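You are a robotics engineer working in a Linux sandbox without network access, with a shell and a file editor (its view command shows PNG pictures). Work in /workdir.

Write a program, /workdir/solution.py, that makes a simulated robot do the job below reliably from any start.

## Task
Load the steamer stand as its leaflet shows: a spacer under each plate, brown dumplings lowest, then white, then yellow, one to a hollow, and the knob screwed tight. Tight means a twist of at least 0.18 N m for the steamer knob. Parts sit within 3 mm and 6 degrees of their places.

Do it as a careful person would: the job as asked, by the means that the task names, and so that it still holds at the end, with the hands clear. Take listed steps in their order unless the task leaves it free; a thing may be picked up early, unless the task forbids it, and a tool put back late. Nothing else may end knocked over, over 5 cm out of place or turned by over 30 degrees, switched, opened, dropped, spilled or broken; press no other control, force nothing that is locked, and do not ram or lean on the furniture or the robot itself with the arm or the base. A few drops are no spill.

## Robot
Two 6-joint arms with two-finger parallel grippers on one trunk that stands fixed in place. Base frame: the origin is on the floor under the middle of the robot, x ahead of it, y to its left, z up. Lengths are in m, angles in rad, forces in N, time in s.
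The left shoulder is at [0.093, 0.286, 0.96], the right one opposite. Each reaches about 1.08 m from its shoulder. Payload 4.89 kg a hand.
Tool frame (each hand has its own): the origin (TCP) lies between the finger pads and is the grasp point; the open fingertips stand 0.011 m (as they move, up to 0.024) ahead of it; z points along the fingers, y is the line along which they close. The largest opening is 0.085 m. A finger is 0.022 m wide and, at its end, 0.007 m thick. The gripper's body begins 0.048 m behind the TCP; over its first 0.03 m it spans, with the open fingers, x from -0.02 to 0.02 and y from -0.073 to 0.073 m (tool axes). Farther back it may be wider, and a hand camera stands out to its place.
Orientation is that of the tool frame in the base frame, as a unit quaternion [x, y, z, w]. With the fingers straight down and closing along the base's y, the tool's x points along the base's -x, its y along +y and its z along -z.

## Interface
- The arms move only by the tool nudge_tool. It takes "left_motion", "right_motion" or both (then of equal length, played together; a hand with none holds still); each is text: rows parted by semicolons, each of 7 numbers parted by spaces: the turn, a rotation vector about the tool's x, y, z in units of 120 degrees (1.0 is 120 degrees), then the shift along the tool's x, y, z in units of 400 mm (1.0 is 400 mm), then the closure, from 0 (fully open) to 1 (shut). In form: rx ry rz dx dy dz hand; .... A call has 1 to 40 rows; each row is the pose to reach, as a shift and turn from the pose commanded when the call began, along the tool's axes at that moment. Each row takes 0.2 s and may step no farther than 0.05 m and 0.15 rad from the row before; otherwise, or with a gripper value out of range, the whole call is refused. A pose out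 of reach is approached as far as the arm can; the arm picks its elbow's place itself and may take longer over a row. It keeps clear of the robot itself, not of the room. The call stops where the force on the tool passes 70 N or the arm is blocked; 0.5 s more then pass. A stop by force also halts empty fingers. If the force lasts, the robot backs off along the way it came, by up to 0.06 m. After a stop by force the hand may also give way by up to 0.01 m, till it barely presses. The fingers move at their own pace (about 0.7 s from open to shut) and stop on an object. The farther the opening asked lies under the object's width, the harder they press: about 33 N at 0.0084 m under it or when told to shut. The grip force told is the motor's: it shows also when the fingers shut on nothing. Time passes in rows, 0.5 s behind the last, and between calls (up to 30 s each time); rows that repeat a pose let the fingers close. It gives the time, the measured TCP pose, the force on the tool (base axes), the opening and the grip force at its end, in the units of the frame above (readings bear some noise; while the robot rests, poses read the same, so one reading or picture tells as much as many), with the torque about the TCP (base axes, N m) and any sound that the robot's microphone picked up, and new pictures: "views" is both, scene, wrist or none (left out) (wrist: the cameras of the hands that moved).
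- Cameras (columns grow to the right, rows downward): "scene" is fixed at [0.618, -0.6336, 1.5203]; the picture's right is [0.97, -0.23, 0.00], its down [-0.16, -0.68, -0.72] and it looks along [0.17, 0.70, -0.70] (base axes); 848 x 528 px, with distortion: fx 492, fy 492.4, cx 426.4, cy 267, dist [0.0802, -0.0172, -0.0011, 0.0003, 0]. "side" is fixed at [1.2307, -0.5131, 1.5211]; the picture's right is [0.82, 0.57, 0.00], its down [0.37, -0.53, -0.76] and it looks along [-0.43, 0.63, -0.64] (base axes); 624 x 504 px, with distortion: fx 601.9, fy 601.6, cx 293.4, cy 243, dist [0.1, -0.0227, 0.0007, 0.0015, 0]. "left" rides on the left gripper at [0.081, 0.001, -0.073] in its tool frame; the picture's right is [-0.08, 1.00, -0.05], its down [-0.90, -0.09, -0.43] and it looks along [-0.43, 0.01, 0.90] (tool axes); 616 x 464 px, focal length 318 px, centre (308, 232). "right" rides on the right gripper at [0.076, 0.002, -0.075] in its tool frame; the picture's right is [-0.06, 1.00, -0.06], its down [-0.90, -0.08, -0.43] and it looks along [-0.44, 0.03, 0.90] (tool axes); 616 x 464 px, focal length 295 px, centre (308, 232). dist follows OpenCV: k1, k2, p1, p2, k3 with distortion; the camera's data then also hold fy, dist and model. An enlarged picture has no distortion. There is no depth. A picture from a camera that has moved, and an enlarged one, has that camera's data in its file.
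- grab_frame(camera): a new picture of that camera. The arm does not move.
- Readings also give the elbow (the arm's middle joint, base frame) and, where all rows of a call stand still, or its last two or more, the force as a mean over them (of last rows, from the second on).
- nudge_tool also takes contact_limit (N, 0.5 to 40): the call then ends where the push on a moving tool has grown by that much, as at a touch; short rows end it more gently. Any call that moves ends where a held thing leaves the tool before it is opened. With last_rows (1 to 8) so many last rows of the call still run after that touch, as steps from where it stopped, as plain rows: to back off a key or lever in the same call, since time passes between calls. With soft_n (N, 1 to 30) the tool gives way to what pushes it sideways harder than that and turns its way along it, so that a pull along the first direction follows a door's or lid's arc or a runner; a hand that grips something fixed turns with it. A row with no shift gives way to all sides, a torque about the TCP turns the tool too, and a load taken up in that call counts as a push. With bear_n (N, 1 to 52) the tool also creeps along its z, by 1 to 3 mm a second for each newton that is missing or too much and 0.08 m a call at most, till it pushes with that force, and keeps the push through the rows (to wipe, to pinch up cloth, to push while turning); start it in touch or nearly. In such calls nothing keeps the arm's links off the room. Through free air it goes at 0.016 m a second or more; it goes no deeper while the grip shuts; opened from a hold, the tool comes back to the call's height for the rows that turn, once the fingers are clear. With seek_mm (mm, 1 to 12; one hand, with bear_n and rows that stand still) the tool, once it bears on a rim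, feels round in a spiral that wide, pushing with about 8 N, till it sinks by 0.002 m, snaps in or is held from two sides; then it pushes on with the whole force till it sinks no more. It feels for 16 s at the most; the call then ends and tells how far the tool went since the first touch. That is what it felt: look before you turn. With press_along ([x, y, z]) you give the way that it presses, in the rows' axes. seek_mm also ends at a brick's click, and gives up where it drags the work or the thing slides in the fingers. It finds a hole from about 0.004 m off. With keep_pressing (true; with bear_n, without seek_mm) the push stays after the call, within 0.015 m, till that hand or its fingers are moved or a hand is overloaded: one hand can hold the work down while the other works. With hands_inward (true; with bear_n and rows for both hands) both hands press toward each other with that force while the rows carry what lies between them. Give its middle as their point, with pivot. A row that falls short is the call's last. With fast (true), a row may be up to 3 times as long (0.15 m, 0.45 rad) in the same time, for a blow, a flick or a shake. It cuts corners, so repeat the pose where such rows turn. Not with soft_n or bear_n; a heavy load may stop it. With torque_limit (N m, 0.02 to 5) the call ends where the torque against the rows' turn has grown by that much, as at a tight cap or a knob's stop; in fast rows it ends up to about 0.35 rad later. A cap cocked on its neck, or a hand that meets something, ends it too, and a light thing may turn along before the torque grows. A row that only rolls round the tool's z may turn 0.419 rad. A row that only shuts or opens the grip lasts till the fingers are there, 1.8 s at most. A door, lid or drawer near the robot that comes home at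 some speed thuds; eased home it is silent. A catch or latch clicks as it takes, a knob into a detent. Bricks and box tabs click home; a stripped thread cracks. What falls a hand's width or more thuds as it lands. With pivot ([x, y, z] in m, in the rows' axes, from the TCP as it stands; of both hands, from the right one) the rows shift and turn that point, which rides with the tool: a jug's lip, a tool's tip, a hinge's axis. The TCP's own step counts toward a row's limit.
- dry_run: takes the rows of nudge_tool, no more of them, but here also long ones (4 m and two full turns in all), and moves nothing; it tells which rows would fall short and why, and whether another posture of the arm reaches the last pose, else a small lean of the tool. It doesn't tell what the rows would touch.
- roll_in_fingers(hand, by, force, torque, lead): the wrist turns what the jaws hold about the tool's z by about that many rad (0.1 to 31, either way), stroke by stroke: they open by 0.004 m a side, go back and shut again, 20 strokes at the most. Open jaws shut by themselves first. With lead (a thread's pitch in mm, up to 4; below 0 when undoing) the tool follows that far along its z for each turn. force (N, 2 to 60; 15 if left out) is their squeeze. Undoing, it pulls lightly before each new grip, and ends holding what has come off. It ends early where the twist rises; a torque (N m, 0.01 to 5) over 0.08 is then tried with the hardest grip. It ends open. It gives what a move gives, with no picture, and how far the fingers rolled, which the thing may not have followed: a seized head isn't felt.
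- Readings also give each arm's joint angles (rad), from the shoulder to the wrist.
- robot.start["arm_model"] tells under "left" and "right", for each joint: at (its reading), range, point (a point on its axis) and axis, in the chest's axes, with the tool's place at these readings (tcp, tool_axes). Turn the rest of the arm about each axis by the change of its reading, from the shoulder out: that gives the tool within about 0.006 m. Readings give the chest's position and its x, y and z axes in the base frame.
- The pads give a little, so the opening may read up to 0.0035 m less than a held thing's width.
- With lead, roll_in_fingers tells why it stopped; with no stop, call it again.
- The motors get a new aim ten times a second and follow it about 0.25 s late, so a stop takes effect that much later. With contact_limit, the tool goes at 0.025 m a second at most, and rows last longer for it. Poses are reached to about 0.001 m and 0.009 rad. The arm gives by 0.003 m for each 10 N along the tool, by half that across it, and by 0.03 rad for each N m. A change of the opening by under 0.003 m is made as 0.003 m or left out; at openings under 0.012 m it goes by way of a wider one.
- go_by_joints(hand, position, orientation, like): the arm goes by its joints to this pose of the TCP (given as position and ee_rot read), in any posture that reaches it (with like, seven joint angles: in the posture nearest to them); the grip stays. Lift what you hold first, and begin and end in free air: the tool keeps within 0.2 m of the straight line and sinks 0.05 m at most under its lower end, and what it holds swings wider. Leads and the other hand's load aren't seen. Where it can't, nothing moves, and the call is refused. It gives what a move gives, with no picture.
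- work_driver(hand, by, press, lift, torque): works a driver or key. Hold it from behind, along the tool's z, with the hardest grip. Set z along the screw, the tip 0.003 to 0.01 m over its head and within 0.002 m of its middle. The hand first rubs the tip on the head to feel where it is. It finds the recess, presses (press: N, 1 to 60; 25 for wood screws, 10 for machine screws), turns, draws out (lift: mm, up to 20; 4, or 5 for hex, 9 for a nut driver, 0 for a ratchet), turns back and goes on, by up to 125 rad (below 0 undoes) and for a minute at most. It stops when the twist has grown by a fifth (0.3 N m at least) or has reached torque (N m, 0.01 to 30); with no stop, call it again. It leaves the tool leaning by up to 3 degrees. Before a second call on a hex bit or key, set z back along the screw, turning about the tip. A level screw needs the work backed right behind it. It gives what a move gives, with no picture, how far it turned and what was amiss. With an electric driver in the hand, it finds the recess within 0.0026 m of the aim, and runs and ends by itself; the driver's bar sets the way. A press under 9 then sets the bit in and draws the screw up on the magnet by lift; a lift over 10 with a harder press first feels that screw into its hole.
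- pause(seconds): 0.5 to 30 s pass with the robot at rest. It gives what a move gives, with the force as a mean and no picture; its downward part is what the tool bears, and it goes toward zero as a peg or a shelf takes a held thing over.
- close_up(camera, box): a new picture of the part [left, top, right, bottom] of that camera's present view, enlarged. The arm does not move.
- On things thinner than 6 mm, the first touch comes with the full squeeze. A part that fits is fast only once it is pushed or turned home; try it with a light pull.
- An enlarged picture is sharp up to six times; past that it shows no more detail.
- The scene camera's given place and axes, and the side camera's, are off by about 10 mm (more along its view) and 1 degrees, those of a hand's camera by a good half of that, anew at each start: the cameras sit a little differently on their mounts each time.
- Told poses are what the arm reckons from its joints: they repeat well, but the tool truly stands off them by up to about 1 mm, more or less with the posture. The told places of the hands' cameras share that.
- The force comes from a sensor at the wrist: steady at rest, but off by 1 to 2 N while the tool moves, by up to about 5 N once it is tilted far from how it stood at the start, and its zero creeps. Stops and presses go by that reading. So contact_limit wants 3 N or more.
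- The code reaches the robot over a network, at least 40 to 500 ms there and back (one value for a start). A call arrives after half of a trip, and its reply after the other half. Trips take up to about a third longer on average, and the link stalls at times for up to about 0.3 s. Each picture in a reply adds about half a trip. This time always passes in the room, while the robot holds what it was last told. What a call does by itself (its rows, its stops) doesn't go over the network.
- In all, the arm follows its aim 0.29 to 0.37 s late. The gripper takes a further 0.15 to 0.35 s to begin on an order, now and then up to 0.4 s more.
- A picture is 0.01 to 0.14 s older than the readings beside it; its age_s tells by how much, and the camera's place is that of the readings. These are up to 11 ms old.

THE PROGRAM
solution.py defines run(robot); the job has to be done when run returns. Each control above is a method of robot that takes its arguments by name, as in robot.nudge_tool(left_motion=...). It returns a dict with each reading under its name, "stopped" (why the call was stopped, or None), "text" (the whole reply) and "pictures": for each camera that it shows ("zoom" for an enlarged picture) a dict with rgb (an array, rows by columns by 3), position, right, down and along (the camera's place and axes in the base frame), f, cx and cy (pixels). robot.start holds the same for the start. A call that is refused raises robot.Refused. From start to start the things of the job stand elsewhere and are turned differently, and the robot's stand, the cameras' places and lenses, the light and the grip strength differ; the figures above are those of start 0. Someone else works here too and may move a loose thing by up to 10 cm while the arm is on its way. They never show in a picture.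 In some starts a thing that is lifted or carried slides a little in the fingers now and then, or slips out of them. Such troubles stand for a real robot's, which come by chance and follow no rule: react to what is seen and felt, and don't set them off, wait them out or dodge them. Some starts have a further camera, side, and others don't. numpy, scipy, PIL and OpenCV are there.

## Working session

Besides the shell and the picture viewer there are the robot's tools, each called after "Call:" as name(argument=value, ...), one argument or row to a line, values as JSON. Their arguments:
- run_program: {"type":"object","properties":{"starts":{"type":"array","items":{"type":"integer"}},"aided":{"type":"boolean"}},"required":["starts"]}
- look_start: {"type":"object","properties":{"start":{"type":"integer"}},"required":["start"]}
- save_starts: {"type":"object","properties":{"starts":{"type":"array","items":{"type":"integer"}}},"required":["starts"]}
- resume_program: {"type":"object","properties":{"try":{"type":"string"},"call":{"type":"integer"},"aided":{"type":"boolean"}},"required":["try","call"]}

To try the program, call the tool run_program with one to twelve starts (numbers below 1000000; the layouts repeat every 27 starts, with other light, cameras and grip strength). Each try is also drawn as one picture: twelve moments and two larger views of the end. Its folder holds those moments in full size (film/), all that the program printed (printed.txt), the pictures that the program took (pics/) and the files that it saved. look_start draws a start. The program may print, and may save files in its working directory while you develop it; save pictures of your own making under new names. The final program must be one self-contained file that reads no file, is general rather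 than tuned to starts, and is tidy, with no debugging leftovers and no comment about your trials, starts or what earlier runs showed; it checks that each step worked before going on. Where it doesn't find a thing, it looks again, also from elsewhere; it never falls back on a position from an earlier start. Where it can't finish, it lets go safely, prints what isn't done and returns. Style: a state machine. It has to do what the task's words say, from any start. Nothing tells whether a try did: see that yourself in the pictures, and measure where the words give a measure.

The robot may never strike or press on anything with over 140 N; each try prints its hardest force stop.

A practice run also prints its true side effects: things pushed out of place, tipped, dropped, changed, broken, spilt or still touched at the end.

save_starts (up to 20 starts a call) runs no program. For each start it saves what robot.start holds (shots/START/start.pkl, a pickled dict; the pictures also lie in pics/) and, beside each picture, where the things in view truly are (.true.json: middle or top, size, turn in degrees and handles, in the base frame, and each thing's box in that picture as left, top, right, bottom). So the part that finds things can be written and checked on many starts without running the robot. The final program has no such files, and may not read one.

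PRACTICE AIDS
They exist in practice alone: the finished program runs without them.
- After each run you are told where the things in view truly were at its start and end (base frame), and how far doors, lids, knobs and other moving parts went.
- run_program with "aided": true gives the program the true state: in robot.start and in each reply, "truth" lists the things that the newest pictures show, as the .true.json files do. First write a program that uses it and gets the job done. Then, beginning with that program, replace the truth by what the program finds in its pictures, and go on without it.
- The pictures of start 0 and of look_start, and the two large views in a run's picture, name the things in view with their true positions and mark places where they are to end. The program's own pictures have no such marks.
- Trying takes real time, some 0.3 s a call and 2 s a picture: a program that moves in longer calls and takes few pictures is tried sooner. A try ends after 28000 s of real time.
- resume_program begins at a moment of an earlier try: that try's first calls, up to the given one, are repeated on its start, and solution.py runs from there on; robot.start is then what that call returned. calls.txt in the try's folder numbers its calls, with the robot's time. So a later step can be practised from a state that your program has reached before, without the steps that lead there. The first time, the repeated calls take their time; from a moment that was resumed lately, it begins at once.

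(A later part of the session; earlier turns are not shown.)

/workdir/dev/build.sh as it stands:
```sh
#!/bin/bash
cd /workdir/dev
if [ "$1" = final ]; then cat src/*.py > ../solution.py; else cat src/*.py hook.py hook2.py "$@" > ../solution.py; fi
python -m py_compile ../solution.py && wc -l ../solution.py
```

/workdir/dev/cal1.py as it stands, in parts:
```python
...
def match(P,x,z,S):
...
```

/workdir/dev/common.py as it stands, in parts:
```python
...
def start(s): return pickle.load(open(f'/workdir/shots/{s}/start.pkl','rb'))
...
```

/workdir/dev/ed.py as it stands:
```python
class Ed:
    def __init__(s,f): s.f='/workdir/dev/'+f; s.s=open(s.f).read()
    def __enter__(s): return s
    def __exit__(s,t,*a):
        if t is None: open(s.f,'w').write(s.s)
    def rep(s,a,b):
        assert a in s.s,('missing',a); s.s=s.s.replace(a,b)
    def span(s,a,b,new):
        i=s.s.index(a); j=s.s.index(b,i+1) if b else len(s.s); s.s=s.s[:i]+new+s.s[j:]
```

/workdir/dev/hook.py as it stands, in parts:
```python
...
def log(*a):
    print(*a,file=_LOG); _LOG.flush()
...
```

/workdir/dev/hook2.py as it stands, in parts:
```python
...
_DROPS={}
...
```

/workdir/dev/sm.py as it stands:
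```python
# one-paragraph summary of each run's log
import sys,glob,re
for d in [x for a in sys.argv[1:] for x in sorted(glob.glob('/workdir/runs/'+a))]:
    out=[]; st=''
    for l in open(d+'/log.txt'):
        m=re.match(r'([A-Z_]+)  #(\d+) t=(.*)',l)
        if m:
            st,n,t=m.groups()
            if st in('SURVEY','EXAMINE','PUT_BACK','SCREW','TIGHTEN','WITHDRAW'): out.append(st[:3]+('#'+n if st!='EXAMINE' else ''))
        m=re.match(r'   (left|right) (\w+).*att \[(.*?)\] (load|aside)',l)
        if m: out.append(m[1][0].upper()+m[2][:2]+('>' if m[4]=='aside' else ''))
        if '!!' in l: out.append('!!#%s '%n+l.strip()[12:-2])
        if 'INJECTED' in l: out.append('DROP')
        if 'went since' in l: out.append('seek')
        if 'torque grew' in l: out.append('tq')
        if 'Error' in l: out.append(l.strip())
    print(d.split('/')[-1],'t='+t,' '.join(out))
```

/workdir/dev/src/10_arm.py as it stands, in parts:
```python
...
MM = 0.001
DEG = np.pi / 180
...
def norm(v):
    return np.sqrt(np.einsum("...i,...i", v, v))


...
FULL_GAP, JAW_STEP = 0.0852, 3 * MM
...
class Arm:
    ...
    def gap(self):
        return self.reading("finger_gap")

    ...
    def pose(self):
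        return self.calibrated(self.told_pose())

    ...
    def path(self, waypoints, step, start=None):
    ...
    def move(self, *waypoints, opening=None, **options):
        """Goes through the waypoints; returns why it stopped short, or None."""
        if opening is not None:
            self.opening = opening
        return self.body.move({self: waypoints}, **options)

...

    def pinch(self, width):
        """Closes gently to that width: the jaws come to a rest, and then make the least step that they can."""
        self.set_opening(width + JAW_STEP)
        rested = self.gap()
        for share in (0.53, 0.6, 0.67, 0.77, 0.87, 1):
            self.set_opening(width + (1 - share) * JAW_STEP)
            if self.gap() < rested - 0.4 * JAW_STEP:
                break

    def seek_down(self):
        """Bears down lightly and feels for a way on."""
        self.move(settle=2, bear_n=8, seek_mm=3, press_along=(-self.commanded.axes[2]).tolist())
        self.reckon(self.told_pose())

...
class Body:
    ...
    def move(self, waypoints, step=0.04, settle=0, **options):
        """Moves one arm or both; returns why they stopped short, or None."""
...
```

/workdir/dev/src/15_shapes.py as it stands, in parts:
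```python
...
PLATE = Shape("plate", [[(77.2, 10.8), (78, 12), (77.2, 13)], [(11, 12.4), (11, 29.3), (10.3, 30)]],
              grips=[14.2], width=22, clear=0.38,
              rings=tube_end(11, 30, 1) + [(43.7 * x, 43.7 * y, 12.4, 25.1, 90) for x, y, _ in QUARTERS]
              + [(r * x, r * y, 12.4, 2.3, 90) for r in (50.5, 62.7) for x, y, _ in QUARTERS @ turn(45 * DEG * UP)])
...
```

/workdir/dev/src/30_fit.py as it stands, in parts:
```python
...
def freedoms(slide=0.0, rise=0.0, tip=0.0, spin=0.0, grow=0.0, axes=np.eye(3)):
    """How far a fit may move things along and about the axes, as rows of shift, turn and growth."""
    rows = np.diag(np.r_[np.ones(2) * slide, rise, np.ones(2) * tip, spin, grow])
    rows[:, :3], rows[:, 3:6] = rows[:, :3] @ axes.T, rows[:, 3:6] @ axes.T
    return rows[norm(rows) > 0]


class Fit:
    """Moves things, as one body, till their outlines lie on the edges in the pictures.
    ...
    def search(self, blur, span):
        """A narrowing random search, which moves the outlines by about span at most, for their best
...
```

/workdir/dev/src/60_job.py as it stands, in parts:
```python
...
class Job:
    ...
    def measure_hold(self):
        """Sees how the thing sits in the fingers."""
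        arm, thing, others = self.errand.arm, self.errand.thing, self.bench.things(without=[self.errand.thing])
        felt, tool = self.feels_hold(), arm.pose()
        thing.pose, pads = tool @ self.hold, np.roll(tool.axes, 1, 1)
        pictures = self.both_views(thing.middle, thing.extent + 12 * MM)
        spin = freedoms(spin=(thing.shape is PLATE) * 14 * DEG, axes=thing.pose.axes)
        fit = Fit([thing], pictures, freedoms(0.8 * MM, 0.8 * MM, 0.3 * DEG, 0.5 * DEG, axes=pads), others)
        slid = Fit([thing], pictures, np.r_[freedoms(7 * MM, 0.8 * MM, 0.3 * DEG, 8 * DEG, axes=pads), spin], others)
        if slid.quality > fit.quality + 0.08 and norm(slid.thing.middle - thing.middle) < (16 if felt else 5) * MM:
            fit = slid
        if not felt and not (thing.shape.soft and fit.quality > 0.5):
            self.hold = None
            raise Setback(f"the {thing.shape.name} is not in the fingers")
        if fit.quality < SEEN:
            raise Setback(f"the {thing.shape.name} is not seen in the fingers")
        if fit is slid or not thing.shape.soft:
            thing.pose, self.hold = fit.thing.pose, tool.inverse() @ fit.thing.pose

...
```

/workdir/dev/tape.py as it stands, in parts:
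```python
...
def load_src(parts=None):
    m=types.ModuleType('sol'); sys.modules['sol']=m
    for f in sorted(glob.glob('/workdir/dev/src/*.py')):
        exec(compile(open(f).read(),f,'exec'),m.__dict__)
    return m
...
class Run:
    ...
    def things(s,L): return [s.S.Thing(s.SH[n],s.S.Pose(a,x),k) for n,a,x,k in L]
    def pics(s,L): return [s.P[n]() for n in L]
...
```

```bash
cd /workdir/dev && cat > /tmp/e3.py <<'E'
import sys; sys.path.insert(0,'/workdir/dev')
from ed import Ed
with Ed('src/10_arm.py') as e:
    e.span('    def pinch(','    def seek_down','''    def close_to(self, opening):
        """Sets the opening and waits while the jaws rebound; returns the gap at which they rest."""
        for _ in range(4):
            if not self.move(opening=opening) and self.gap() < opening + JAW_STEP:
                break
        return self.gap()

    def pinch(self, width):
        """Closes gently to that width: the jaws come to a rest, and then make the least step that they can."""
        rested = self.close_to(width + JAW_STEP)
        for share in (0.53, 0.6, 0.67, 0.77, 0.87, 1):
            if self.close_to(width + (1 - share) * JAW_STEP) < rested - 0.4 * JAW_STEP:
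                break

''')
with Ed('src/60_job.py') as e:
    e.span('        spin = freedoms(spin=(thing','            fit = slid','''        firm = freedoms(0.8 * MM, 0.8 * MM, 0.3 * DEG, 0.5 * DEG, thing.shape.soft * 0.02, axes=pads)
        loose = np.r_[freedoms(7 * MM, 0.8 * MM, 0.3 * DEG, 8 * DEG, thing.shape.soft * 0.02, axes=pads),
                      freedoms(spin=(thing.shape is PLATE) * 14 * DEG, axes=thing.pose.axes)]
        fit, slid = (Fit([thing], pictures, rows, others) for rows in (firm, loose))
        shift = norm(slid.thing.middle - thing.middle)
        if fit.quality < min(0.75, slid.quality - 0.08) and shift < (16 if felt else 5) * MM:
''')
E
python /tmp/e3.py && cat > t13.py <<'E'
# held-thing fits
from tape import *
S=load_src(); MM=1e-3; DEG=S.DEG; out={}
for d in [x for a in sys.argv[1:] for x in sorted(glob.glob('/workdir/runs/'+a))]:
    R=Run(S,d)
    for k,f in R.fits.items():
        th=R.things(f['things'])[0]
        if f['state'] in('grasp','carry') and len(f['rows'])>=6 and abs(f['rows'][:,:6]).max()<0.02 and th.shape.soft:
            P=R.pics(f['pics']); O=R.things(f['others']); g=S.freedoms(grow=0.02)
            A=S.Fit([th],P,np.r_[f['rows'][:6],g],O); B=S.Fit([th],P,np.r_[R.fits[k+1]['rows'][:6],g],O)
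            out.setdefault(th.shape.name[:1],[]).append((A.quality,B.quality-A.quality,A.thing.scale/th.scale))
            if A.quality<min(0.75,B.quality-0.08): print(R.name,k,'%.2f %.2f'%(A.quality,B.quality),np.round((B.thing.middle-th.middle)*1e3,1))
for k,v in out.items(): v=np.array(v); print(k,len(v),'q',np.round(np.percentile(v[:,0],[5,25,50]),2),'scale',np.round(np.percentile(v[:,2],[10,50,90]),3))
E
python t13.py '031*'
```

```text
16 232 0.62 0.85 [-3.  -1.6  3.8]
16 238 0.55 0.86 [-2.7 -1.7  3.5]
16 263 0.15 0.69 [ -1.3   0.2 -22.9]
b 24 q [0.83 0.86 0.88] scale [0.993 1.001 1.011]
w 24 q [0.75 0.82 0.86] scale [0.996 1.001 1.004]
y 30 q [0.58 0.83 0.87] scale [0.982 0.988 0.998]
```

```bash
cd /workdir/dev && cat > x4.py <<'E'

_run0=run
def run(robot):
    k=int(robot.start['left_position'][0]*1e4)%3
    _DROPS.update([{1:0.06,3:0.06,5:-0.03,9:0.06,15:0.05},{7:-0.06,10:-0.03,16:-0.02,19:0.06},{2:0.08,11:0.1,13:0.1,17:0.1,19:0.04}][k]); log('drops',_DROPS); _run0(robot)
E
./build.sh x4.py
```

```text
1981 ../solution.py
```

Call:
run_program(
  starts=[18,19,21,23,25,26],
  aided=true,
)

```text
start 18: the program ran to its end; ended at 1717 s after 962 calls; force stops 0; side effects: none; picture: runs/032_start18/film.png
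truly, at the start (base frame, m): steamer stand middle [0.852, 0.028, 0.839], turned -97.0 degrees; spacer tube middle [0.741, -0.169, 0.761], turned 89.0 degrees; steamer plate middle [0.732, 0.19, 0.764], turned -51.0 degrees; jaggery dumpling middle [0.93, -0.191, 0.764], turned 131.0 degrees; jaggery dumpling middle [0.932, -0.353, 0.764], turned 26.0 degrees; jaggery dumpling middle [0.914, -0.253, 0.764], turned -129.0 degrees; jaggery dumpling middle [0.925, -0.137, 0.764], turned 151.0 degrees; spacer tube middle [0.689, 0.054, 0.761], turned 180.0 degrees; steamer plate middle [0.744, 0.394, 0.764], turned -48.0 degrees; rice dumpling middle [1.004, -0.18, 0.769], turned 97.0 degrees; rice dumpling middle [0.873, -0.13, 0.769], turned -135.0 degrees; rice dumpling middle [0.854, -0.239, 0.769], turned -28.0 degrees; rice dumpling middle [0.88, -0.308, 0.769], turned -82.0 degrees; spacer tube middle [0.644, -0.024, 0.761], turned -165.0 degrees; steamer plate middle [0.966, 0.247, 0.764], turned 4.0 degrees; saffron dumpling middle [0.805, -0.302, 0.771], turned -29.0 degrees
truly, at the end (base frame, m): steamer stand middle [0.785, 0.0, 0.839], turned -97.0 degrees; spacer tube middle [0.798, -0.077, 0.761], turned -4.0 degrees; steamer plate middle [0.785, 0.0, 0.797], turned -60.0 degrees; jaggery dumpling middle [0.765, 0.036, 0.797], turned 162.0 degrees; jaggery dumpling middle [0.82, 0.021, 0.797], turned 56.0 degrees; jaggery dumpling middle [0.806, -0.035, 0.797], turned -144.0 degrees; jaggery dumpling middle [0.75, -0.021, 0.797], turned 91.0 degrees; spacer tube middle [0.785, -0.001, 0.823], turned -178.0 degrees; steamer plate middle [0.786, -0.001, 0.848], turned -60.0 degrees; rice dumpling middle [0.764, 0.035, 0.852], turned 84.0 degrees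; rice dumpling middle [0.806, -0.037, 0.851], turned -108.0 degrees; rice dumpling middle [0.749, -0.021, 0.852], turned -44.0 degrees; rice dumpling middle [0.82, 0.021, 0.852], turned -66.0 degrees; spacer tube middle [0.785, 0.0, 0.772], turned -166.0 degrees; steamer plate middle [0.966, 0.247, 0.764], turned 4.0 degrees; saffron dumpling middle [0.805, -0.302, 0.771], turned -29.0 degrees
carry: the plate is not in the fingers
carry: the white dumpling is not in the fingers
grasp: the white dumpling is not in the fingers
inspect: the white dumpling is not seen in its place
plan: no arm can take a white dumpling
carry: the spacer is not in the fingers
plan: no arm can take a spacer
plan: no arm can take a spacer
plan: no arm can take a spacer
plan: no arm can take a spacer
plan: no arm can take a spacer
Not done: the knob is not tight; still to load: spacer, plate, yellow dumpling, yellow dumpling, yellow dumpling, yellow dumpling, knob.

start 19: the program ran to its end; ended at 869 s after 472 calls; force stops 0; side effects: none; picture: runs/032_start19/film.png
truly, at the start (base frame, m): steamer stand middle [0.846, -0.005, 0.846], turned -90.0 degrees; spacer tube middle [0.596, -0.405, 0.76], turned 109.0 degrees; steamer plate middle [0.75, 0.169, 0.763], turned 145.0 degrees; jaggery dumpling middle [0.833, -0.338, 0.764], turned -47.0 degrees; jaggery dumpling middle [0.857, -0.226, 0.764], turned 88.0 degrees; jaggery dumpling middle [0.793, -0.172, 0.764], turned -45.0 degrees; jaggery dumpling middle [0.776, -0.279, 0.764], turned -139.0 degrees; spacer tube middle [1.009, -0.005, 0.76], turned 163.0 degrees; steamer plate middle [0.764, 0.503, 0.763], turned -14.0 degrees; rice dumpling middle [0.785, -0.335, 0.768], turned 175.0 degrees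; rice dumpling middle [0.715, -0.171, 0.768], turned 87.0 degrees; rice dumpling middle [0.726, -0.269, 0.768], turned 92.0 degrees; rice dumpling middle [0.843, -0.175, 0.768], turned -89.0 degrees; spacer tube middle [0.616, -0.049, 0.76], turned 51.0 degrees; steamer plate middle [0.956, 0.224, 0.763], turned 47.0 degrees; saffron dumpling middle [0.827, -0.288, 0.771], turned -84.0 degrees
truly, at the end (base frame, m): steamer stand middle [0.801, -0.03, 0.846], turned -89.0 degrees; spacer tube middle [0.802, -0.03, 0.773], turned 133.0 degrees; steamer plate middle [0.802, -0.03, 0.857], turned 135.0 degrees; jaggery dumpling middle [0.833, 0.002, 0.8], turned -2.0 degrees; jaggery dumpling middle [0.835, -0.061, 0.8], turned -150.0 degrees; jaggery dumpling middle [0.771, 0.001, 0.8], turned -90.0 degrees; jaggery dumpling middle [0.769, -0.061, 0.8], turned -170.0 degrees; spacer tube middle [1.009, -0.005, 0.76], turned 163.0 degrees; steamer plate middle [0.802, -0.03, 0.801], turned -45.0 degrees; rice dumpling middle [0.785, -0.335, 0.768], turned 175.0 degrees; rice dumpling middle [0.715, -0.171, 0.768], turned 87.0 degrees; rice dumpling middle [0.726, -0.269, 0.768], turned 92.0 degrees; rice dumpling middle [0.843, -0.175, 0.768], turned -89.0 degrees; spacer tube middle [0.802, -0.03, 0.829], turned 48.0 degrees; steamer plate middle [0.956, 0.224, 0.763], turned 47.0 degrees; saffron dumpling middle [0.827, -0.288, 0.771], turned -84.0 degrees
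carry: the plate is not in the fingers
inspect: the plate is not seen in its place
plan: no loose brown dumpling is seen
survey: the stand is not seen
survey: the stand is not seen
survey: the stand is not seen
survey: the stand is not seen
Not done: the knob is not tight; still to load: brown dumpling, brown dumpling, brown dumpling, brown dumpling, spacer, plate, white dumpling, white dumpling, white dumpling, white dumpling, spacer, plate, yellow dumpling, yellow dumpling, yellow dumpling, yellow dumpling, knob.

start 21: the program ran to its end; ended at 2643 s after 1186 calls; force stops 0; side effects: none; picture: runs/032_start21/film.png
truly, at the start (base frame, m): steamer stand middle [0.858, -0.108, 0.826], turned -7.0 degrees; spacer tube middle [1.009, -0.201, 0.747], turned -137.0 degrees; steamer plate middle [0.737, 0.075, 0.75], turned -50.0 degrees; jaggery dumpling middle [0.738, -0.301, 0.751], turned -13.0 degrees; jaggery dumpling middle [0.787, -0.263, 0.751], turned -160.0 degrees; jaggery dumpling middle [0.802, -0.307, 0.751], turned 68.0 degrees; jaggery dumpling middle [0.872, -0.303, 0.751], turned -86.0 degrees; spacer tube middle [0.703, -0.063, 0.747], turned -3.0 degrees; steamer plate middle [0.775, 0.334, 0.75], turned -48.0 degrees; rice dumpling middle [0.734, -0.244, 0.755], turned 19.0 degrees; rice dumpling middle [0.847, -0.448, 0.755], turned -111.0 degrees; rice dumpling middle [0.792, -0.368, 0.755], turned 167.0 degrees; rice dumpling middle [0.806, -0.425, 0.755], turned -23.0 degrees; spacer tube middle [0.742, -0.525, 0.747], turned 79.0 degrees; steamer plate middle [0.918, 0.089, 0.75], turned -39.0 degrees; saffron dumpling middle [0.876, -0.25, 0.757], turned 130.0 degrees
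truly, at the end (base frame, m): steamer stand middle [0.81, -0.103, 0.826], turned -27.0 degrees; spacer tube middle [0.81, -0.103, 0.81], turned -144.0 degrees; steamer plate middle [0.81, -0.103, 0.835], turned -96.0 degrees; jaggery dumpling middle [0.805, -0.145, 0.783], turned 62.0 degrees; jaggery dumpling middle [0.769, -0.1, 0.783], turned 176.0 degrees; jaggery dumpling middle [0.815, -0.062, 0.783], turned 50.0 degrees; jaggery dumpling middle [0.851, -0.107, 0.783], turned -148.0 degrees; steamer plate middle [0.81, -0.103, 0.784], turned -96.0 degrees; rice dumpling middle [0.85, -0.107, 0.839], turned 13.0 degrees; rice dumpling middle [0.815, -0.062, 0.839], turned -24.0 degrees; rice dumpling middle [0.771, -0.1, 0.839], turned 167.0 degrees; rice dumpling middle [0.807, -0.142, 0.839], turned 45.0 degrees; spacer tube middle [0.81, -0.103, 0.861], turned -98.0 degrees; steamer plate middle [0.81, -0.103, 0.886], turned -97.0 degrees; saffron dumpling middle [0.814, -0.063, 0.892], turned 170.0 degrees; saffron dumpling middle [0.85, -0.107, 0.892], turned 11.0 degrees
carry: the spacer is not in the fingers
carry: the brown dumpling is not in the fingers
carry: the brown dumpling is not in the fingers
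carry: the white dumpling is not in the fingers
inspect: the white dumpling is not seen in its place
plan: no loose spacer is seen
carry: the yellow dumpling is not in the fingers
Done: the stand is loaded and the knob is tight.

start 23: the program ran to its end; ended at 2693 s after 1344 calls; force stops 0; side effects: none; picture: runs/032_start23/film.png
truly, at the start (base frame, m): steamer stand middle [0.9, 0.248, 0.83], turned 16.0 degrees; spacer tube middle [0.764, 0.075, 0.746], turned -80.0 degrees; steamer plate middle [0.729, 0.301, 0.749], turned 172.0 degrees; jaggery dumpling middle [0.666, -0.1, 0.749], turned 136.0 degrees; jaggery dumpling middle [0.821, -0.051, 0.749], turned -36.0 degrees; jaggery dumpling middle [0.812, -0.214, 0.749], turned 44.0 degrees; jaggery dumpling middle [0.756, -0.125, 0.749], turned 79.0 degrees; spacer tube middle [0.751, 0.194, 0.746], turned -150.0 degrees; steamer plate middle [0.718, 0.529, 0.749], turned -143.0 degrees; rice dumpling middle [0.854, -0.131, 0.754], turned -139.0 degrees; rice dumpling middle [0.746, -0.235, 0.754], turned 118.0 degrees; rice dumpling middle [0.803, -0.149, 0.754], turned -120.0 degrees; rice dumpling middle [0.691, -0.14, 0.754], turned -158.0 degrees; spacer tube middle [0.695, 0.177, 0.746], turned 38.0 degrees; steamer plate middle [0.983, 0.515, 0.749], turned 172.0 degrees; saffron dumpling middle [0.77, -0.021, 0.756], turned 81.0 degrees
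truly, at the end (base frame, m): steamer stand middle [0.848, 0.192, 0.83], turned 15.0 degrees; spacer tube middle [0.848, 0.192, 0.868], turned -79.0 degrees; steamer plate middle [0.848, 0.192, 0.84], turned -166.0 degrees; jaggery dumpling middle [0.891, 0.201, 0.785], turned 135.0 degrees; jaggery dumpling middle [0.839, 0.234, 0.785], turned -97.0 degrees; jaggery dumpling middle [0.857, 0.149, 0.785], turned 146.0 degrees; jaggery dumpling middle [0.805, 0.181, 0.785], turned 120.0 degrees; spacer tube middle [0.848, 0.192, 0.813], turned 158.0 degrees; steamer plate middle [0.848, 0.192, 0.786], turned -167.0 degrees; rice dumpling middle [0.858, 0.148, 0.844], turned -170.0 degrees; rice dumpling middle [0.838, 0.234, 0.844], turned 121.0 degrees; rice dumpling middle [0.806, 0.182, 0.844], turned -91.0 degrees; rice dumpling middle [0.89, 0.202, 0.844], turned -69.0 degrees; spacer tube middle [0.848, 0.192, 0.758], turned 56.0 degrees; steamer plate middle [0.848, 0.192, 0.895], turned -165.0 degrees; saffron dumpling middle [0.89, 0.204, 0.901], turned 136.0 degrees
carry: the spacer is not seen in the fingers
carry: the white dumpling is not in the fingers
carry: the white dumpling is not in the fingers
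grasp: the white dumpling is not in the fingers
carry: the yellow dumpling is not in the fingers
carry: the knob is not in the fingers
plan: no arm can take a yellow dumpling
plan: no arm can take a yellow dumpling
plan: no arm can take a yellow dumpling
carry: the stand is not seen
survey: the stand is not seen
Not done: the knob is not tight; still to load: knob.

start 25: the program ran to its end; ended at 1497 s after 570 calls; force stops 0; side effects: none; picture: runs/032_start25/film.png
truly, at the start (base frame, m): steamer stand middle [0.882, -0.004, 0.838], turned -1.0 degrees; spacer tube middle [0.769, -0.029, 0.755], turned -87.0 degrees; steamer plate middle [0.799, 0.233, 0.758], turned -37.0 degrees; jaggery dumpling middle [0.829, -0.119, 0.758], turned 29.0 degrees; jaggery dumpling middle [0.79, -0.158, 0.758], turned 121.0 degrees; jaggery dumpling middle [0.763, -0.205, 0.758], turned -17.0 degrees; jaggery dumpling middle [0.742, -0.258, 0.758], turned -83.0 degrees; spacer tube middle [0.82, -0.375, 0.755], turned -35.0 degrees; steamer plate middle [0.835, 0.48, 0.758], turned 151.0 degrees; rice dumpling middle [0.887, -0.226, 0.763], turned 95.0 degrees; rice dumpling middle [0.842, -0.183, 0.763], turned 29.0 degrees; rice dumpling middle [0.815, -0.239, 0.763], turned 118.0 degrees; rice dumpling middle [0.802, -0.289, 0.763], turned -128.0 degrees; spacer tube middle [0.689, -0.23, 0.755], turned 80.0 degrees; steamer plate middle [1.006, 0.256, 0.758], turned -176.0 degrees; saffron dumpling middle [0.926, -0.186, 0.765], turned 3.0 degrees
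truly, at the end (base frame, m): steamer stand middle [0.729, 0.088, 0.838], turned 3.0 degrees; spacer tube middle [0.729, 0.088, 0.767], turned -108.0 degrees; steamer plate middle [0.816, 0.236, 0.758], turned -36.0 degrees; jaggery dumpling middle [0.829, -0.119, 0.758], turned 29.0 degrees; jaggery dumpling middle [0.79, -0.158, 0.758], turned 121.0 degrees; jaggery dumpling middle [0.763, -0.205, 0.758], turned -17.0 degrees; jaggery dumpling middle [0.742, -0.258, 0.758], turned -83.0 degrees; spacer tube middle [0.835, -0.37, 0.755], turned -53.0 degrees; steamer plate middle [0.835, 0.48, 0.758], turned 151.0 degrees; rice dumpling middle [0.887, -0.226, 0.763], turned 95.0 degrees; rice dumpling middle [0.842, -0.183, 0.763], turned 29.0 degrees; rice dumpling middle [0.815, -0.239, 0.763], turned 118.0 degrees; rice dumpling middle [0.802, -0.289, 0.763], turned -128.0 degrees; spacer tube middle [0.661, -0.269, 0.752], turned -151.0 degrees; steamer plate middle [1.006, 0.256, 0.758], turned -176.0 degrees; saffron dumpling middle [0.926, -0.186, 0.765], turned 3.0 degrees
carry: the spacer is not in the fingers
carry: the spacer is not in the fingers
examine: the left arm did not arrive
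carry: the plate is not in the fingers
lower: the spacer does not go down to its place
lower: the spacer does not go down to its place
lower: the spacer does not go down to its place
examine: the left arm did not arrive
examine: the left arm did not arrive
Not done: the knob is not tight; still to load: spacer, plate, brown dumpling, brown dumpling, brown dumpling, brown dumpling, spacer, plate, white dumpling, white dumpling, white dumpling, white dumpling, spacer, plate, yellow dumpling, yellow dumpling, yellow dumpling, yellow dumpling, knob.

start 26: the program ran to its end; ended at 3416 s after 1588 calls; force stops 0; side effects: ds knob on the floor; picture: runs/032_start26/film.png
truly, at the start (base frame, m): steamer stand middle [0.778, 0.096, 0.838], turned 164.0 degrees; spacer tube middle [0.94, 0.058, 0.757], turned 89.0 degrees; steamer plate middle [0.678, 0.282, 0.76], turned -56.0 degrees; jaggery dumpling middle [0.83, -0.224, 0.76], turned -103.0 degrees; jaggery dumpling middle [0.812, -0.16, 0.76], turned -89.0 degrees; jaggery dumpling middle [0.822, -0.031, 0.76], turned -87.0 degrees; jaggery dumpling middle [0.721, -0.118, 0.76], turned 63.0 degrees; spacer tube middle [0.687, -0.317, 0.757], turned 165.0 degrees; steamer plate middle [0.699, 0.53, 0.76], turned -50.0 degrees; rice dumpling middle [0.78, -0.051, 0.764], turned 136.0 degrees; rice dumpling middle [0.871, -0.178, 0.764], turned -122.0 degrees; rice dumpling middle [0.767, -0.244, 0.764], turned -39.0 degrees; rice dumpling middle [0.745, -0.164, 0.764], turned -121.0 degrees; spacer tube middle [0.733, -0.298, 0.757], turned -130.0 degrees; steamer plate middle [0.871, 0.402, 0.76], turned -35.0 degrees; saffron dumpling middle [0.729, -0.067, 0.766], turned -25.0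 degrees
truly, at the end (base frame, m): steamer stand middle [0.724, 0.091, 0.838], turned 159.0 degrees; spacer tube middle [0.724, 0.091, 0.821], turned 102.0 degrees; steamer plate middle [0.724, 0.091, 0.795], turned -90.0 degrees; jaggery dumpling middle [0.725, 0.049, 0.794], turned 17.0 degrees; jaggery dumpling middle [0.682, 0.091, 0.794], turned -105.0 degrees; jaggery dumpling middle [0.767, 0.091, 0.794], turned 63.0 degrees; jaggery dumpling middle [0.725, 0.133, 0.794], turned 76.0 degrees; spacer tube middle [0.725, 0.091, 0.768], turned -173.0 degrees; steamer plate middle [0.724, 0.091, 0.847], turned -90.0 degrees; rice dumpling middle [0.724, 0.133, 0.851], turned 166.0 degrees; rice dumpling middle [0.767, 0.091, 0.851], turned -105.0 degrees; rice dumpling middle [0.724, 0.049, 0.851], turned -123.0 degrees; rice dumpling middle [0.683, 0.091, 0.851], turned -105.0 degrees; spacer tube middle [0.724, 0.091, 0.874], turned -140.0 degrees; steamer plate middle [0.724, 0.091, 0.9], turned -89.0 degrees; saffron dumpling middle [0.766, 0.091, 0.906], turned -169.0 degrees
grasp: the spacer is not in the fingers
carry: the spacer is not in the fingers
grasp: the plate is not in the fingers
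carry: the white dumpling is not in the fingers
inspect: the white dumpling is not seen in its place
examine: the right arm did not arrive
inspect: the yellow dumpling is not seen in its place
carry: the yellow dumpling is not in the fingers
grasp: the yellow dumpling is not in the fingers
carry: the knob is not in the fingers
plan: no loose knob is seen
plan: no arm can take a yellow dumpling
survey: the stand is not seen
survey: the stand is not seen
survey: the stand is not seen
Not done: the knob is not tight; still to load: yellow dumpling, knob.
```

```bash
cd /workdir/dev && python sm.py '032*' | sed 's/ is not in the fingers/ LOST/g; s/ dumpling//g'
```

```text
032_start18 t=1717.2 Lst> Rsp Lpl DROP SUR#100 EXA EXA EXA Lpl Rbr Rbr Rbr Rbr> Lbr Lsp Lpl Rwh Rwh Rwh DROP SUR#412 EXA EXA Rwh Rwh> !!#488 the white LOST SUR#504 EXA Rwh> Rwh> EXA Rwh !!#593 the white is not seen in its place SUR#597 EXA EXA EXA !!#656 no arm can take a white SUR#656 EXA EXA Lwh> Lwh> EXA Rwh Rsp DROP SUR#784 EXA !!#826 no arm can take a spacer SUR#826 !!#860 no arm can take a spacer SUR#860 !!#894 no arm can take a spacer SUR#894 !!#928 no arm can take a spacer SUR#928 !!#962 no arm can take a spacer WIT#962
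032_start19 t=854.5 Rst> Rsp Lpl DROP SUR#102 EXA Lpl Rbr Rbr Rbr Rbr Rsp Lpl !!#302 the plate is not seen in its place SUR#308 EXA !!#350 no loose brown is seen SUR#350 !!#350 the stand is not seen SUR#380 !!#380 the stand is not seen SUR#410 !!#410 the stand is not seen SUR#440 !!#440 the stand is not seen WIT#470
032_start21 t=2636.4 Rst> Rkn> Rsp DROP SUR#92 EXA Rsp Lpl Rbr DROP SUR#205 EXA EXA Rbr Rbr Rbr DROP SUR#327 EXA EXA EXA EXA Rbr Rbr Rsp Lpl Rwh DROP SUR#510 EXA EXA Rwh Rwh Rwh Rwh !!#647 the white is not seen in its place SUR#651 EXA EXA Lwh> Lwh> EXA Lwh> Lwh> EXA Lwh> Lwh> EXA Lwh !!#805 no loose spacer is seen SUR#807 EXA Rsp> Rsp> EXA Rsp Lpl Rye DROP SUR#943 EXA Rye Rye Rye Rye> Rye> EXA Rye> Rye> EXA Rye> Rye> EXA Rye Rkn SCR#1166 TIG#1171 tq tq Rkn WIT#1185
032_start23 t=2675.3 Lst> Lsp Lpl Lbr Lbr Lbr Lbr Lsp DROP PUT#214 SUR#220 EXA EXA EXA Rsp Lpl Lwh Lwh DROP SUR#374 EXA Lwh> !!#427 the white LOST SUR#436 EXA Lwh Rwh Lwh> !!#528 the white LOST SUR#541 EXA Lwh> Lwh> EXA Lwh> Lwh> EXA Lwh> Lwh> EXA Lwh> Lwh> EXA Lwh> Lwh> EXA Lwh> Lwh> EXA Lwh Lsp Lpl Lye Lye DROP SUR#863 EXA Lye> Lye> EXA Lye Lye Rye Lkn DROP SUR#1022 EXA EXA !!#1072 no arm can take a yellow SUR#1072 EXA EXA !!#1123 no arm can take a yellow SUR#1123 EXA EXA !!#1173 no arm can take a yellow SUR#1173 EXA EXA EXA Lkn> Lkn> EXA Lkn> Lkn> EXA Lkn !!#1287 the stand is not seen PUT#1306 SUR#1312 !!#1312 the stand is not seen WIT#1342
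032_start25 t=1493.1 Lst> Rsp !!#65 the spacer LOST SUR#70 EXA Rsp !!#122 the spacer LOST SUR#127 EXA !!#161 the left arm did not arrive SUR#162 EXA Rsp Lpl DROP SUR#248 EXA EXA EXA Rsp seek seek seek !!#323 the spacer does not go down to its place PUT#329 SUR#335 EXA EXA EXA Rsp seek seek seek !!#409 the spacer does not go down to its place PUT#415 SUR#421 EXA EXA Rsp seek seek seek !!#487 the spacer does not go down to its place PUT#493 SUR#499 EXA !!#533 the left arm did not arrive SUR#534 EXA !!#568 the left arm did not arrive WIT#569
032_start26 t=3396.6 Lst> Rsp !!#60 the spacer LOST SUR#69 EXA Rsp Lpl Rbr Rbr Lbr Rbr Rsp DROP SUR#275 EXA EXA EXA Rsp Lpl !!#362 the plate LOST SUR#371 EXA EXA EXA Lpl Rwh Rwh DROP SUR#505 EXA EXA EXA EXA EXA Lwh !!#604 the white is not seen in its place SUR#608 EXA !!#642 the right arm did not arrive SUR#643 EXA EXA EXA EXA EXA EXA Lwh> Lwh> EXA Rwh Rwh Lwh> Lwh> EXA Lwh> Lwh> EXA Lwh> Lwh> EXA Lwh> Lwh> EXA Lwh> Lwh> EXA Lwh> Lwh> EXA Lwh> Lwh> EXA Lwh Lsp> Lsp> EXA Lsp> Lsp> EXA Lsp Lpl Rye !!#1126 the yellow is not seen in its place SUR#1130 Rye DROP SUR#1185 EXA EXA Lye !!#1234 the yellow LOST SUR#1251 EXA EXA Lye> Lye> EXA Lye Rye Rye Rkn DROP SUR#1409 !!#1443 no loose knob is seen SUR#1443 EXA EXA EXA !!#1496 no arm can take a yellow SUR#1496 !!#1496 the stand is not seen SUR#1526 !!#1526 the stand is not seen SUR#1556 !!#1556 the stand is not seen WIT#1586
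```

```bash
cd /workdir/dev && cat > lg.py <<'E'
import sys,glob,re
d=glob.glob('/workdir/runs/'+sys.argv[1])[0]; a,b=int(sys.argv[2]),int(sys.argv[3]); pat=sys.argv[4] if len(sys.argv)>4 else ''; n=0
for l in open(d+'/log.txt'):
    m=re.match(r'([A-Z_]+)  #(\d+)',l)
    if m: n=int(m[2])
    if a<=n<=b and (m or re.search(pat,l)): print(re.sub(' +',' ',l.rstrip())[:190])
E
python lg.py 032_start19 285 350 | head -60
```

```text
GRASP #286 t=525.5
 fit152 plate q=0.62 at [0.7503 0.1686 0.7631] moved [0.1 0. 0. ] tilt 0.0 truth: d=[ 0.3 -0.4 0.1] tilt=0
 fit153 plate q=0.59 at [0.7508 0.1686 0.7631] moved [0.6 0. 0. ] tilt 0.0 truth: d=[ 0.8 -0.4 0.1] tilt=0
 fit154 plate q=0.42 at [0.75 0.1693 0.7889] moved [-0.2 0.9 1.1] tilt 0.7 truth: d=[-0. 0.3 0.9] tilt=1
 fit155 plate q=0.49 at [0.7504 0.1707 0.7896] moved [0.2 2.2 1.8] tilt 0.5 truth: d=[0.4 1.7 1.6] tilt=1
 gap 21.3 squeeze 35.0 force [0.2, 0.0, -2.6] att [-15.5 37.8 -0.3]
CARRY #292 t=533.8
 fit156 plate q=0.64 at [ 0.8017 -0.0303 0.9675] moved [-0.4 -0.3 -0.5] tilt 0.7 truth: d=[-0.3 -0.3 0.5] tilt=1
 fit157 plate q=0.65 at [ 0.8018 -0.0303 0.9675] moved [-0.3 -0.3 -0.5] tilt 0.7 truth: d=[-0.2 -0.3 0.5] tilt=1
 fit158 stand+7 q=0.57 at [ 0.8015 -0.0299 0.846 ] moved [-0.3 0.2 0. ] tilt 0.0 truth: d=[0.5 0.1 0. ] tilt=0
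 gap 21.3 squeeze 36.0 force [0.4, -0.6, -2.6] att [-24. 37.8 -0.1]
THREAD #298 t=542.7
LOWER #299 t=546.0
 gap 21.3 squeeze 35.8 force [1.1, -0.8, -0.4] att [-24. 38. -0.1]
RELEASE #300 t=550.6
INSPECT #302 t=553.8
 fit159 stand+7 q=0.66 at [ 0.8032 -0.0271 0.846 ] moved [1.7 2.8 0. ] tilt 0.0 truth: d=[2.2 2.9 0. ] tilt=0
 fit160 plate q=0.41 at [ 0.8023 -0.0305 0.8564] moved [-0.9 -3.4 0. ] tilt 0.0 truth: d=[ 0.3 -0.5 -0.6] tilt=0
 !! Setback('the plate is not seen in its place')
RECOVER #306 t=553.8
SURVEY #308 t=562.8
 fit161 stand+7 q=0.26 at [ 0.8015 -0.0301 0.846 ] moved [-1.6 -3. 0. ] tilt 0.0 truth: d=[ 0.5 -0.1 0. ] tilt=0
 fit162 stand+7 q=0.18 at [0.9493 0.2302 0.846 ] moved [146.1 257.3 0. ] tilt 0.0
 fit163 stand+7 q=0.19 at [ 0.7572 -0.2792 0.846 ] moved [ -46. -252.1 0. ] tilt 0.0
 fit164 stand+8 q=0.62 at [ 0.8018 -0.0298 0.846 ] moved [-1.4 -2.7 0. ] tilt 0.0 truth: d=[0.8 0.2 0. ] tilt=0
 fit165 stand+8 q=0.14 at [1.0389 0.1419 0.846 ] moved [235.7 169. 0. ] tilt 0.0
 fit166 stand+8 q=0.17 at [0.9258 0.2266 0.846 ] moved [122.6 253.7 0. ] tilt 0.0
 fit167 brown q=0.26 at [0.8326 0.0014 0.7998] moved [-1.2 -0.5 0. ] tilt 0.0 truth: d=[-0.4 -0.6 -0.2] tilt=0
 fit168 brown q=0.31 at [0.7704 0.001 0.7998] moved [ 0.4 -1.3 0. ] tilt 0.0 truth: d=[-0.6 -0. -0.2] tilt=0
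 fit169 brown q=0.30 at [ 0.7687 -0.0607 0.7998] moved [-1.1 0.8 0. ] tilt 0.0 truth: d=[-0.3 0.3 -0.2] tilt=0
 fit170 brown q=0.30 at [ 0.8363 -0.0585 0.7998] moved [2.8 3.4 0. ] tilt 0.0 truth: d=[ 1.3 2.5 -0.2] tilt=0
 fit171 plate q=0.72 at [0.9564 0.2237 0.7631] moved [-0.6 0.7 0. ] tilt 0.0 truth: d=[ 0.4 -0.3 0.1] tilt=0
 fit172 plate q=0.20 at [ 0.7733 -0.3026 0.7673] moved [-14.2 -14.1 0. ] tilt 0.0
 fit173 plate q=0.15 at [ 1.1179 -0.1898 0.7631] moved [3.4 1.2 0. ] tilt 0.0
 fit174 plate q=0.16 at [ 0.9573 -0.2043 0.7631] moved [-1.2 -8.8 0. ] tilt 0.0
 fit175 plate q=0.14 at [1.1262 0.1042 0.7631] moved [-10.8 -10.8 0. ] tilt 0.0
 fit176 plate q=0.18 at [0.9927 0.0676 0.7631] moved [11.7 2.1 0. ] tilt 0.0
 fit177 plate q=0.15 at [1.1363 0.019 0.7631] moved [6.8 6. 0. ] tilt 0.0
 fit178 plate q=0.15 at [ 0.648 -0.0803 0.7631] moved [-10.5 -9.3 0. ] tilt 0.0
 fit179 brown q=0.48 at [ 0.7383 -0.3262 0.7632] moved [ 0.3 -0.2 0. ] tilt 0.0
 fit180 brown q=0.50 at [ 0.7251 -0.2704 0.7632] moved [-0.9 -1.4 0. ] tilt 0.0
 fit181 brown q=0.42 at [ 0.8267 -0.2891 0.7632] moved [ 0.2 -0.6 0. ] tilt 0.0
 fit182 brown q=0.45 at [ 0.7861 -0.3355 0.7632] moved [ 1.6 -0.5 0. ] tilt 0.0
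 fit183 brown q=0.51 at [ 0.8434 -0.1746 0.7632] moved [-1.1 -0.1 0. ] tilt 0.0
 fit184 brown q=0.43 at [ 0.7297 -0.2206 0.7632] moved [0.7 0.4 0. ] tilt 0.0
 fit185 brown q=0.48 at [ 0.7136 -0.1703 0.7632] moved [-0.4 -0.3 0. ] tilt 0.0
 fit186 brown q=0.41 at [ 0.7909 -0.2314 0.7632] moved [0.4 1.6 0. ] tilt 0.0
 fit187 brown q=0.34 at [ 1.0782 -0.1654 0.7591] moved [ 5.7 -2.9 0. ] tilt 0.0
 fit188 brown q=0.27 at [ 0.6318 -0.1209 0.7591] moved [3.3 4.1 0. ] tilt 0.0
 fit189 white q=0.90 at [ 0.7263 -0.2697 0.7678] moved [ 0.3 -0.7 0. ] tilt 0.0 truth: d=[ 0.3 -0.7 -0.2] tilt=0
 fit190 white q=0.89 at [ 0.7852 -0.3354 0.7678] moved [ 0.7 -0.4 0. ] tilt 0.0 truth: d=[ 0.2 -0.4 -0.2] tilt=0
 fit191 white q=0.84 at [ 0.7143 -0.1712 0.7678] moved [ 0.3 -1.2 0. ] tilt 0.0 truth: d=[-0.7 -0.2 -0.2] tilt=0
 fit192 white q=0.95 at [ 0.8432 -0.1755 0.7678] moved [-1.3 -1. 0. ] tilt 0.0 truth: d=[ 0.2 -0.5 -0.2] tilt=0
 fit193 yellow q=0.67 at [ 0.7385 -0.3255 0.7701] moved [0.5 0.5 0. ] tilt 0.0
 fit194 yellow q=0.68 at [ 0.8265 -0.2885 0.7701] moved [0. 0. 0.] tilt 0.0 truth: d=[-0.5 -0.5 -0.9] tilt=0
 fit195 yellow q=0.66 at [ 0.7296 -0.2204 0.7701] moved [0.6 0.6 0. ] tilt 0.0
 fit196 yellow q=0.63 at [ 0.7904 -0.232 0.7701] moved [-0.1 1. 0. ] tilt 0.0
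 fit197 spacer q=0.68 at [ 1.0086 -0.0052 0.76 ] moved [ 0.6 -0.2 0. ] tilt 0.0 truth: d=[-0.4 -0.2 0. ] tilt=0
 fit198 spacer q=0.31 at [ 1.0653 -0.1608 0.76 ] moved [ 0.3 -1.3 0. ] tilt 0.0
 fit199 spacer q=0.32 at [1.0828 0.1073 0.76 ] moved [ 1.3 -0.2 0. ] tilt 0.0
```

```bash
cd /workdir/dev && python lg.py 032_start23 1022 1072 'stand|yellow|knob' | cut -c1-130 | head -48; echo; python lg.py 032_start23 1287 1312 'stand' | cut -c1-130; grep "stand+1[5-8]" ../runs/032_start2[36]/log.txt | awk '{print $4}' | tr '\n' ' '
```

```text
SURVEY #1022 t=1907.7
 fit583 stand+18 q=0.64 at [0.8482 0.1918 0.8304] moved [ 0. -0. -0.] tilt 0.8 truth: d=[ 0.2 -0.2 0.4] tilt=0
 fit584 stand+18 q=0.16 at [1.0517 0.2516 0.8304] moved [203.6 59.7 -0. ] tilt 0.8
 fit585 stand+18 q=0.13 at [ 0.5349 -0.257 0.8304] moved [-313.2 -448.9 -0. ] tilt 0.8
 fit586 yellow q=0.72 at [0.8908 0.2039 0.9008] moved [ 0.1 0.7 -0. ] tilt 1.5 truth: d=[ 0.8 -0.1 -0.2] tilt=0
 fit587 yellow q=0.78 at [0.8344 0.2327 0.9008] moved [-2.4 -1.7 -0. ] tilt 1.5
 fit588 yellow q=0.68 at [0.8056 0.1827 0.9008] moved [ 0. 2.3 -0. ] tilt 1.5
 fit589 yellow q=0.79 at [0.8344 0.2327 0.9008] moved [-2.3 -1.7 -0. ] tilt 1.5
 fit590 yellow q=0.63 at [0.8587 0.147 0.9008] moved [-0.9 -2.3 -0. ] tilt 1.5
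 fit591 yellow q=0.79 at [0.8344 0.2327 0.9008] moved [-2.3 -1.7 -0. ] tilt 1.5
 fit592 yellow q=0.36 at [0.6298 0.1392 0.7521] moved [-0.2 -1.3 0. ] tilt 0.0
 fit593 yellow q=0.27 at [ 1.0847 -0.0065 0.7521] moved [-2.8 -1.5 0. ] tilt 0.0
 fit594 yellow q=0.37 at [1.0006 0.2857 0.7521] moved [ 1.6 -0.3 0. ] tilt 0.0
 fit595 yellow q=0.28 at [ 0.5828 -0.2321 0.7521] moved [-2.2 0.9 0. ] tilt 0.0
 fit596 yellow q=0.23 at [0.5507 0.1503 0.7521] moved [ 3.2 -8.2 0. ] tilt 0.0
 fit597 yellow q=0.20 at [ 1.1122 -0.5317 0.7521] moved [-3.8 -0.2 0. ] tilt 0.0
 fit598 yellow q=0.24 at [ 1.1336 -0.5892 0.7521] moved [ 5.6 -3.7 0. ] tilt 0.0
 fit599 knob q=0.35 at [0.6293 0.1425 0.7528] moved [-0.7 2. 0. ] tilt 0.0
 fit600 knob q=0.19 at [ 1.181 -0.532 0.7528] moved [11. -8. 0.] tilt 0.0
 fit601 knob q=0.29 at [1.0821 0.0044 0.7528] moved [5.1 4.9 0. ] tilt 0.0
 fit602 knob q=0.20 at [ 1.0949 -0.4926 0.7528] moved [-6.1 1.4 0. ] tilt 0.0
 fit603 knob q=0.20 at [ 1.0323 -0.5298 0.7528] moved [ 1.8 15.2 0. ] tilt 0.0
 fit604 knob q=0.20 at [0.9821 0.221 0.7528] moved [-0.4 -3.5 0. ] tilt 0.0
 fit605 knob q=0.20 at [1.1481 0.3162 0.7528] moved [ 9.6 -10.3 0. ] tilt 0.0
 fit606 yellow q=0.44 at [0.6291 0.138 0.7543] moved [-0.9 -2.5 2.2] tilt 9.2
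 fit607 yellow q=0.44 at [0.6292 0.1379 0.7545] moved [ 0.1 -0. 0.2] tilt 8.8
 fit608 yellow q=0.43 at [0.6299 0.1364 0.7389] moved [-0.5 0.1 -2.5] tilt 173.0
 fit609 yellow q=0.50 at [ 1.0938 -0.007 0.7529] moved [ 6.3 -2. 0.8] tilt 53.0
 fit610 yellow q=0.49 at [ 1.0942 -0.0068 0.7532] moved [0.5 0.3 0.2] tilt 64.3
 fit611 yellow q=0.33 at [ 1.0835 -0.0105 0.7486] moved [-0.2 -0.4 3.5] tilt 121.1
 fit612 yellow q=0.47 at [0.9933 0.2899 0.745 ] moved [-5.7 3.9 -7.1] tilt 99.9
 fit613 yellow q=0.47 at [0.9934 0.2899 0.7449] moved [ 0. -0. -0.1] tilt 100.1
 fit614 yellow q=0.39 at [1.0044 0.2834 0.7492] moved [0.8 1.2 2. ] tilt 87.6
 fit615 yellow q=0.35 at [ 0.5855 -0.226 0.739 ] moved [ 0.5 7. -13.1] tilt 116.1
 fit616 yellow q=0.35 at [ 0.5853 -0.2256 0.739 ] moved [-0.2 0.3 0. ] tilt 112.8
 fit617 yellow q=0.30 at [ 0.5791 -0.235 0.7448] moved [-0.2 1. 0. ] tilt 48.6
 fit618 yellow q=0.32 at [0.5556 0.1558 0.7643] moved [ 8.1 -2.7 12.2] tilt 53.2
 fit619 yellow q=0.28 at [0.5559 0.1534 0.7656] moved [ 0.3 -2.5 1.3] tilt 58.2
 fit620 yellow q=0.24 at [0.544 0.1584 0.7567] moved [-1.8 -1.3 0.3] tilt 126.4
 fit621 yellow q=0.63 at [0.8337 0.2284 0.8874] moved [ -0.3 -6.6 -18.4] tilt 143.6
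 fit622 yellow q=0.63 at [0.8337 0.2284 0.8873] moved [-0. -0. -0.] tilt 143.8
 fit623 yellow q=0.62 at [0.8337 0.2367 0.8994] moved [-1.1 0.6 1.5] tilt 30.6
 fit624 yellow q=0.33 at [0.8859 0.1602 0.904 ] moved [-9.6 -1.3 -1.7] tilt 97.6
 fit625 yellow q=0.33 at [0.8861 0.1602 0.9038] moved [ 0.2 -0. -0.2] tilt 99.5
 fit626 yellow q=0.26 at [0.8968 0.1488 0.9077] moved [ 1.5 -2.4 1.9] tilt 76.8
 fit627 yellow q=0.46 at [0.8248 0.13 0.8887] moved [ 10.3 -10.5 -17. ] tilt 76.3
 fit628 yellow q=0.45 at [0.8246 0.1302 0.8887] moved [-0.2 0.1 -0. ] tilt 75.6
 fit629 yellow q=0.32 at [0.8188 0.1432 0.8854] moved [ 0.9 2.4 -0.2] tilt 92.8

CARRY #1287 t=2599.7
 fit987 stand+18 q=0.50 at [0.8483 0.192 0.8295] moved [ 0. 0.1 -0.6] tilt 7.6 truth: d=[ 0.3 -0. -0.5] tilt=0
 fit990 stand+18 q=0.34 at [0.8487 0.1892 0.8279] moved [ 0.3 -2.8 -1.7] tilt 13.1 truth: d=[ 0.7 -2.8 -2.1] tilt=0
 fit991 stand+18 q=0.37 at [0.8494 0.189 0.8279] moved [ 1. -3. -1.7] tilt 13.1 truth: d=[ 1.4 -3. -2.1] tilt=0
 fit992 stand+18 q=0.30 at [ 0.7682 -0.0064 0.8279] moved [ -80.1 -198.4 -1.7] tilt 13.1
 fit993 stand+18 q=0.22 at [ 0.625 -0.3531 0.8279] moved [-223.4 -545.1 -1.7] tilt 13.1
 fit996 stand+18 q=0.00 at [0.8494 0.189 0.8231] moved [ 0. 0. -4.8] tilt 22.5 truth: d=[ 1.4 -3. -6.9] tilt=0
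 fit997 stand+18 q=0.00 at [0.846 0.193 0.8231] moved [-3.4 4. -4.8] tilt 22.5 truth: d=[-2. 1. -6.9] tilt=0
 fit998 stand+18 q=0.00 at [ 0.423 -0.2945 0.8231] moved [-426.4 -483.5 -4.8] tilt 22.5
 fit999 stand+18 q=0.00 at [ 0.6105 -0.341 0.8231] moved [-238.9 -530. -4.8] tilt 22.5
 !! Setback('the stand is not seen')
RECOVER #1306 t=2616.9
PUT_BACK #1306 t=2616.9
RECOVER #1310 t=2630.8
SURVEY #1312 t=2636.9
 fit1000 stand+18 q=0.00 at [0.849 0.19 0.8231] moved [-0.4 1. -4.8] tilt 22.5 truth: d=[ 1. -2. -6.9] tilt=0
 fit1001 stand+18 q=0.00 at [1.044 0.256 0.8231] moved [194.6 67. -4.8] tilt 22.5
 fit1002 stand+18 q=0.00 at [1.0515 0.409 0.8231] moved [202.1 220. -4.8] tilt 22.5
 !! Setback('the stand is not seen')
q=0.63 q=0.16 q=0.13 q=0.55 q=0.50 q=0.46 q=0.64 q=0.16 q=0.13 q=0.62 q=0.16 q=0.13 q=0.63 q=0.16 q=0.14 q=0.63 q=0.13 q=0.14 q=0.50 q=0.34 q=0.37 q=0.30 q=0.22 q=0.00 q=0.00 q=0.00 q=0.00 q=0.00 q=0.00 q=0.00 q=0.63 q=0.16 q=0.16 q=0.63 q=0.16 q=0.16 q=0.52 q=0.58 q=0.57 q=0.57 q=0.15 q=0.15 q=0.43 q=0.15 q=0.15 q=0.28 q=0.16 q=0.20 q=0.27 q=0.16 q=0.15 q=0.27 q=0.15 q=0.14 
```

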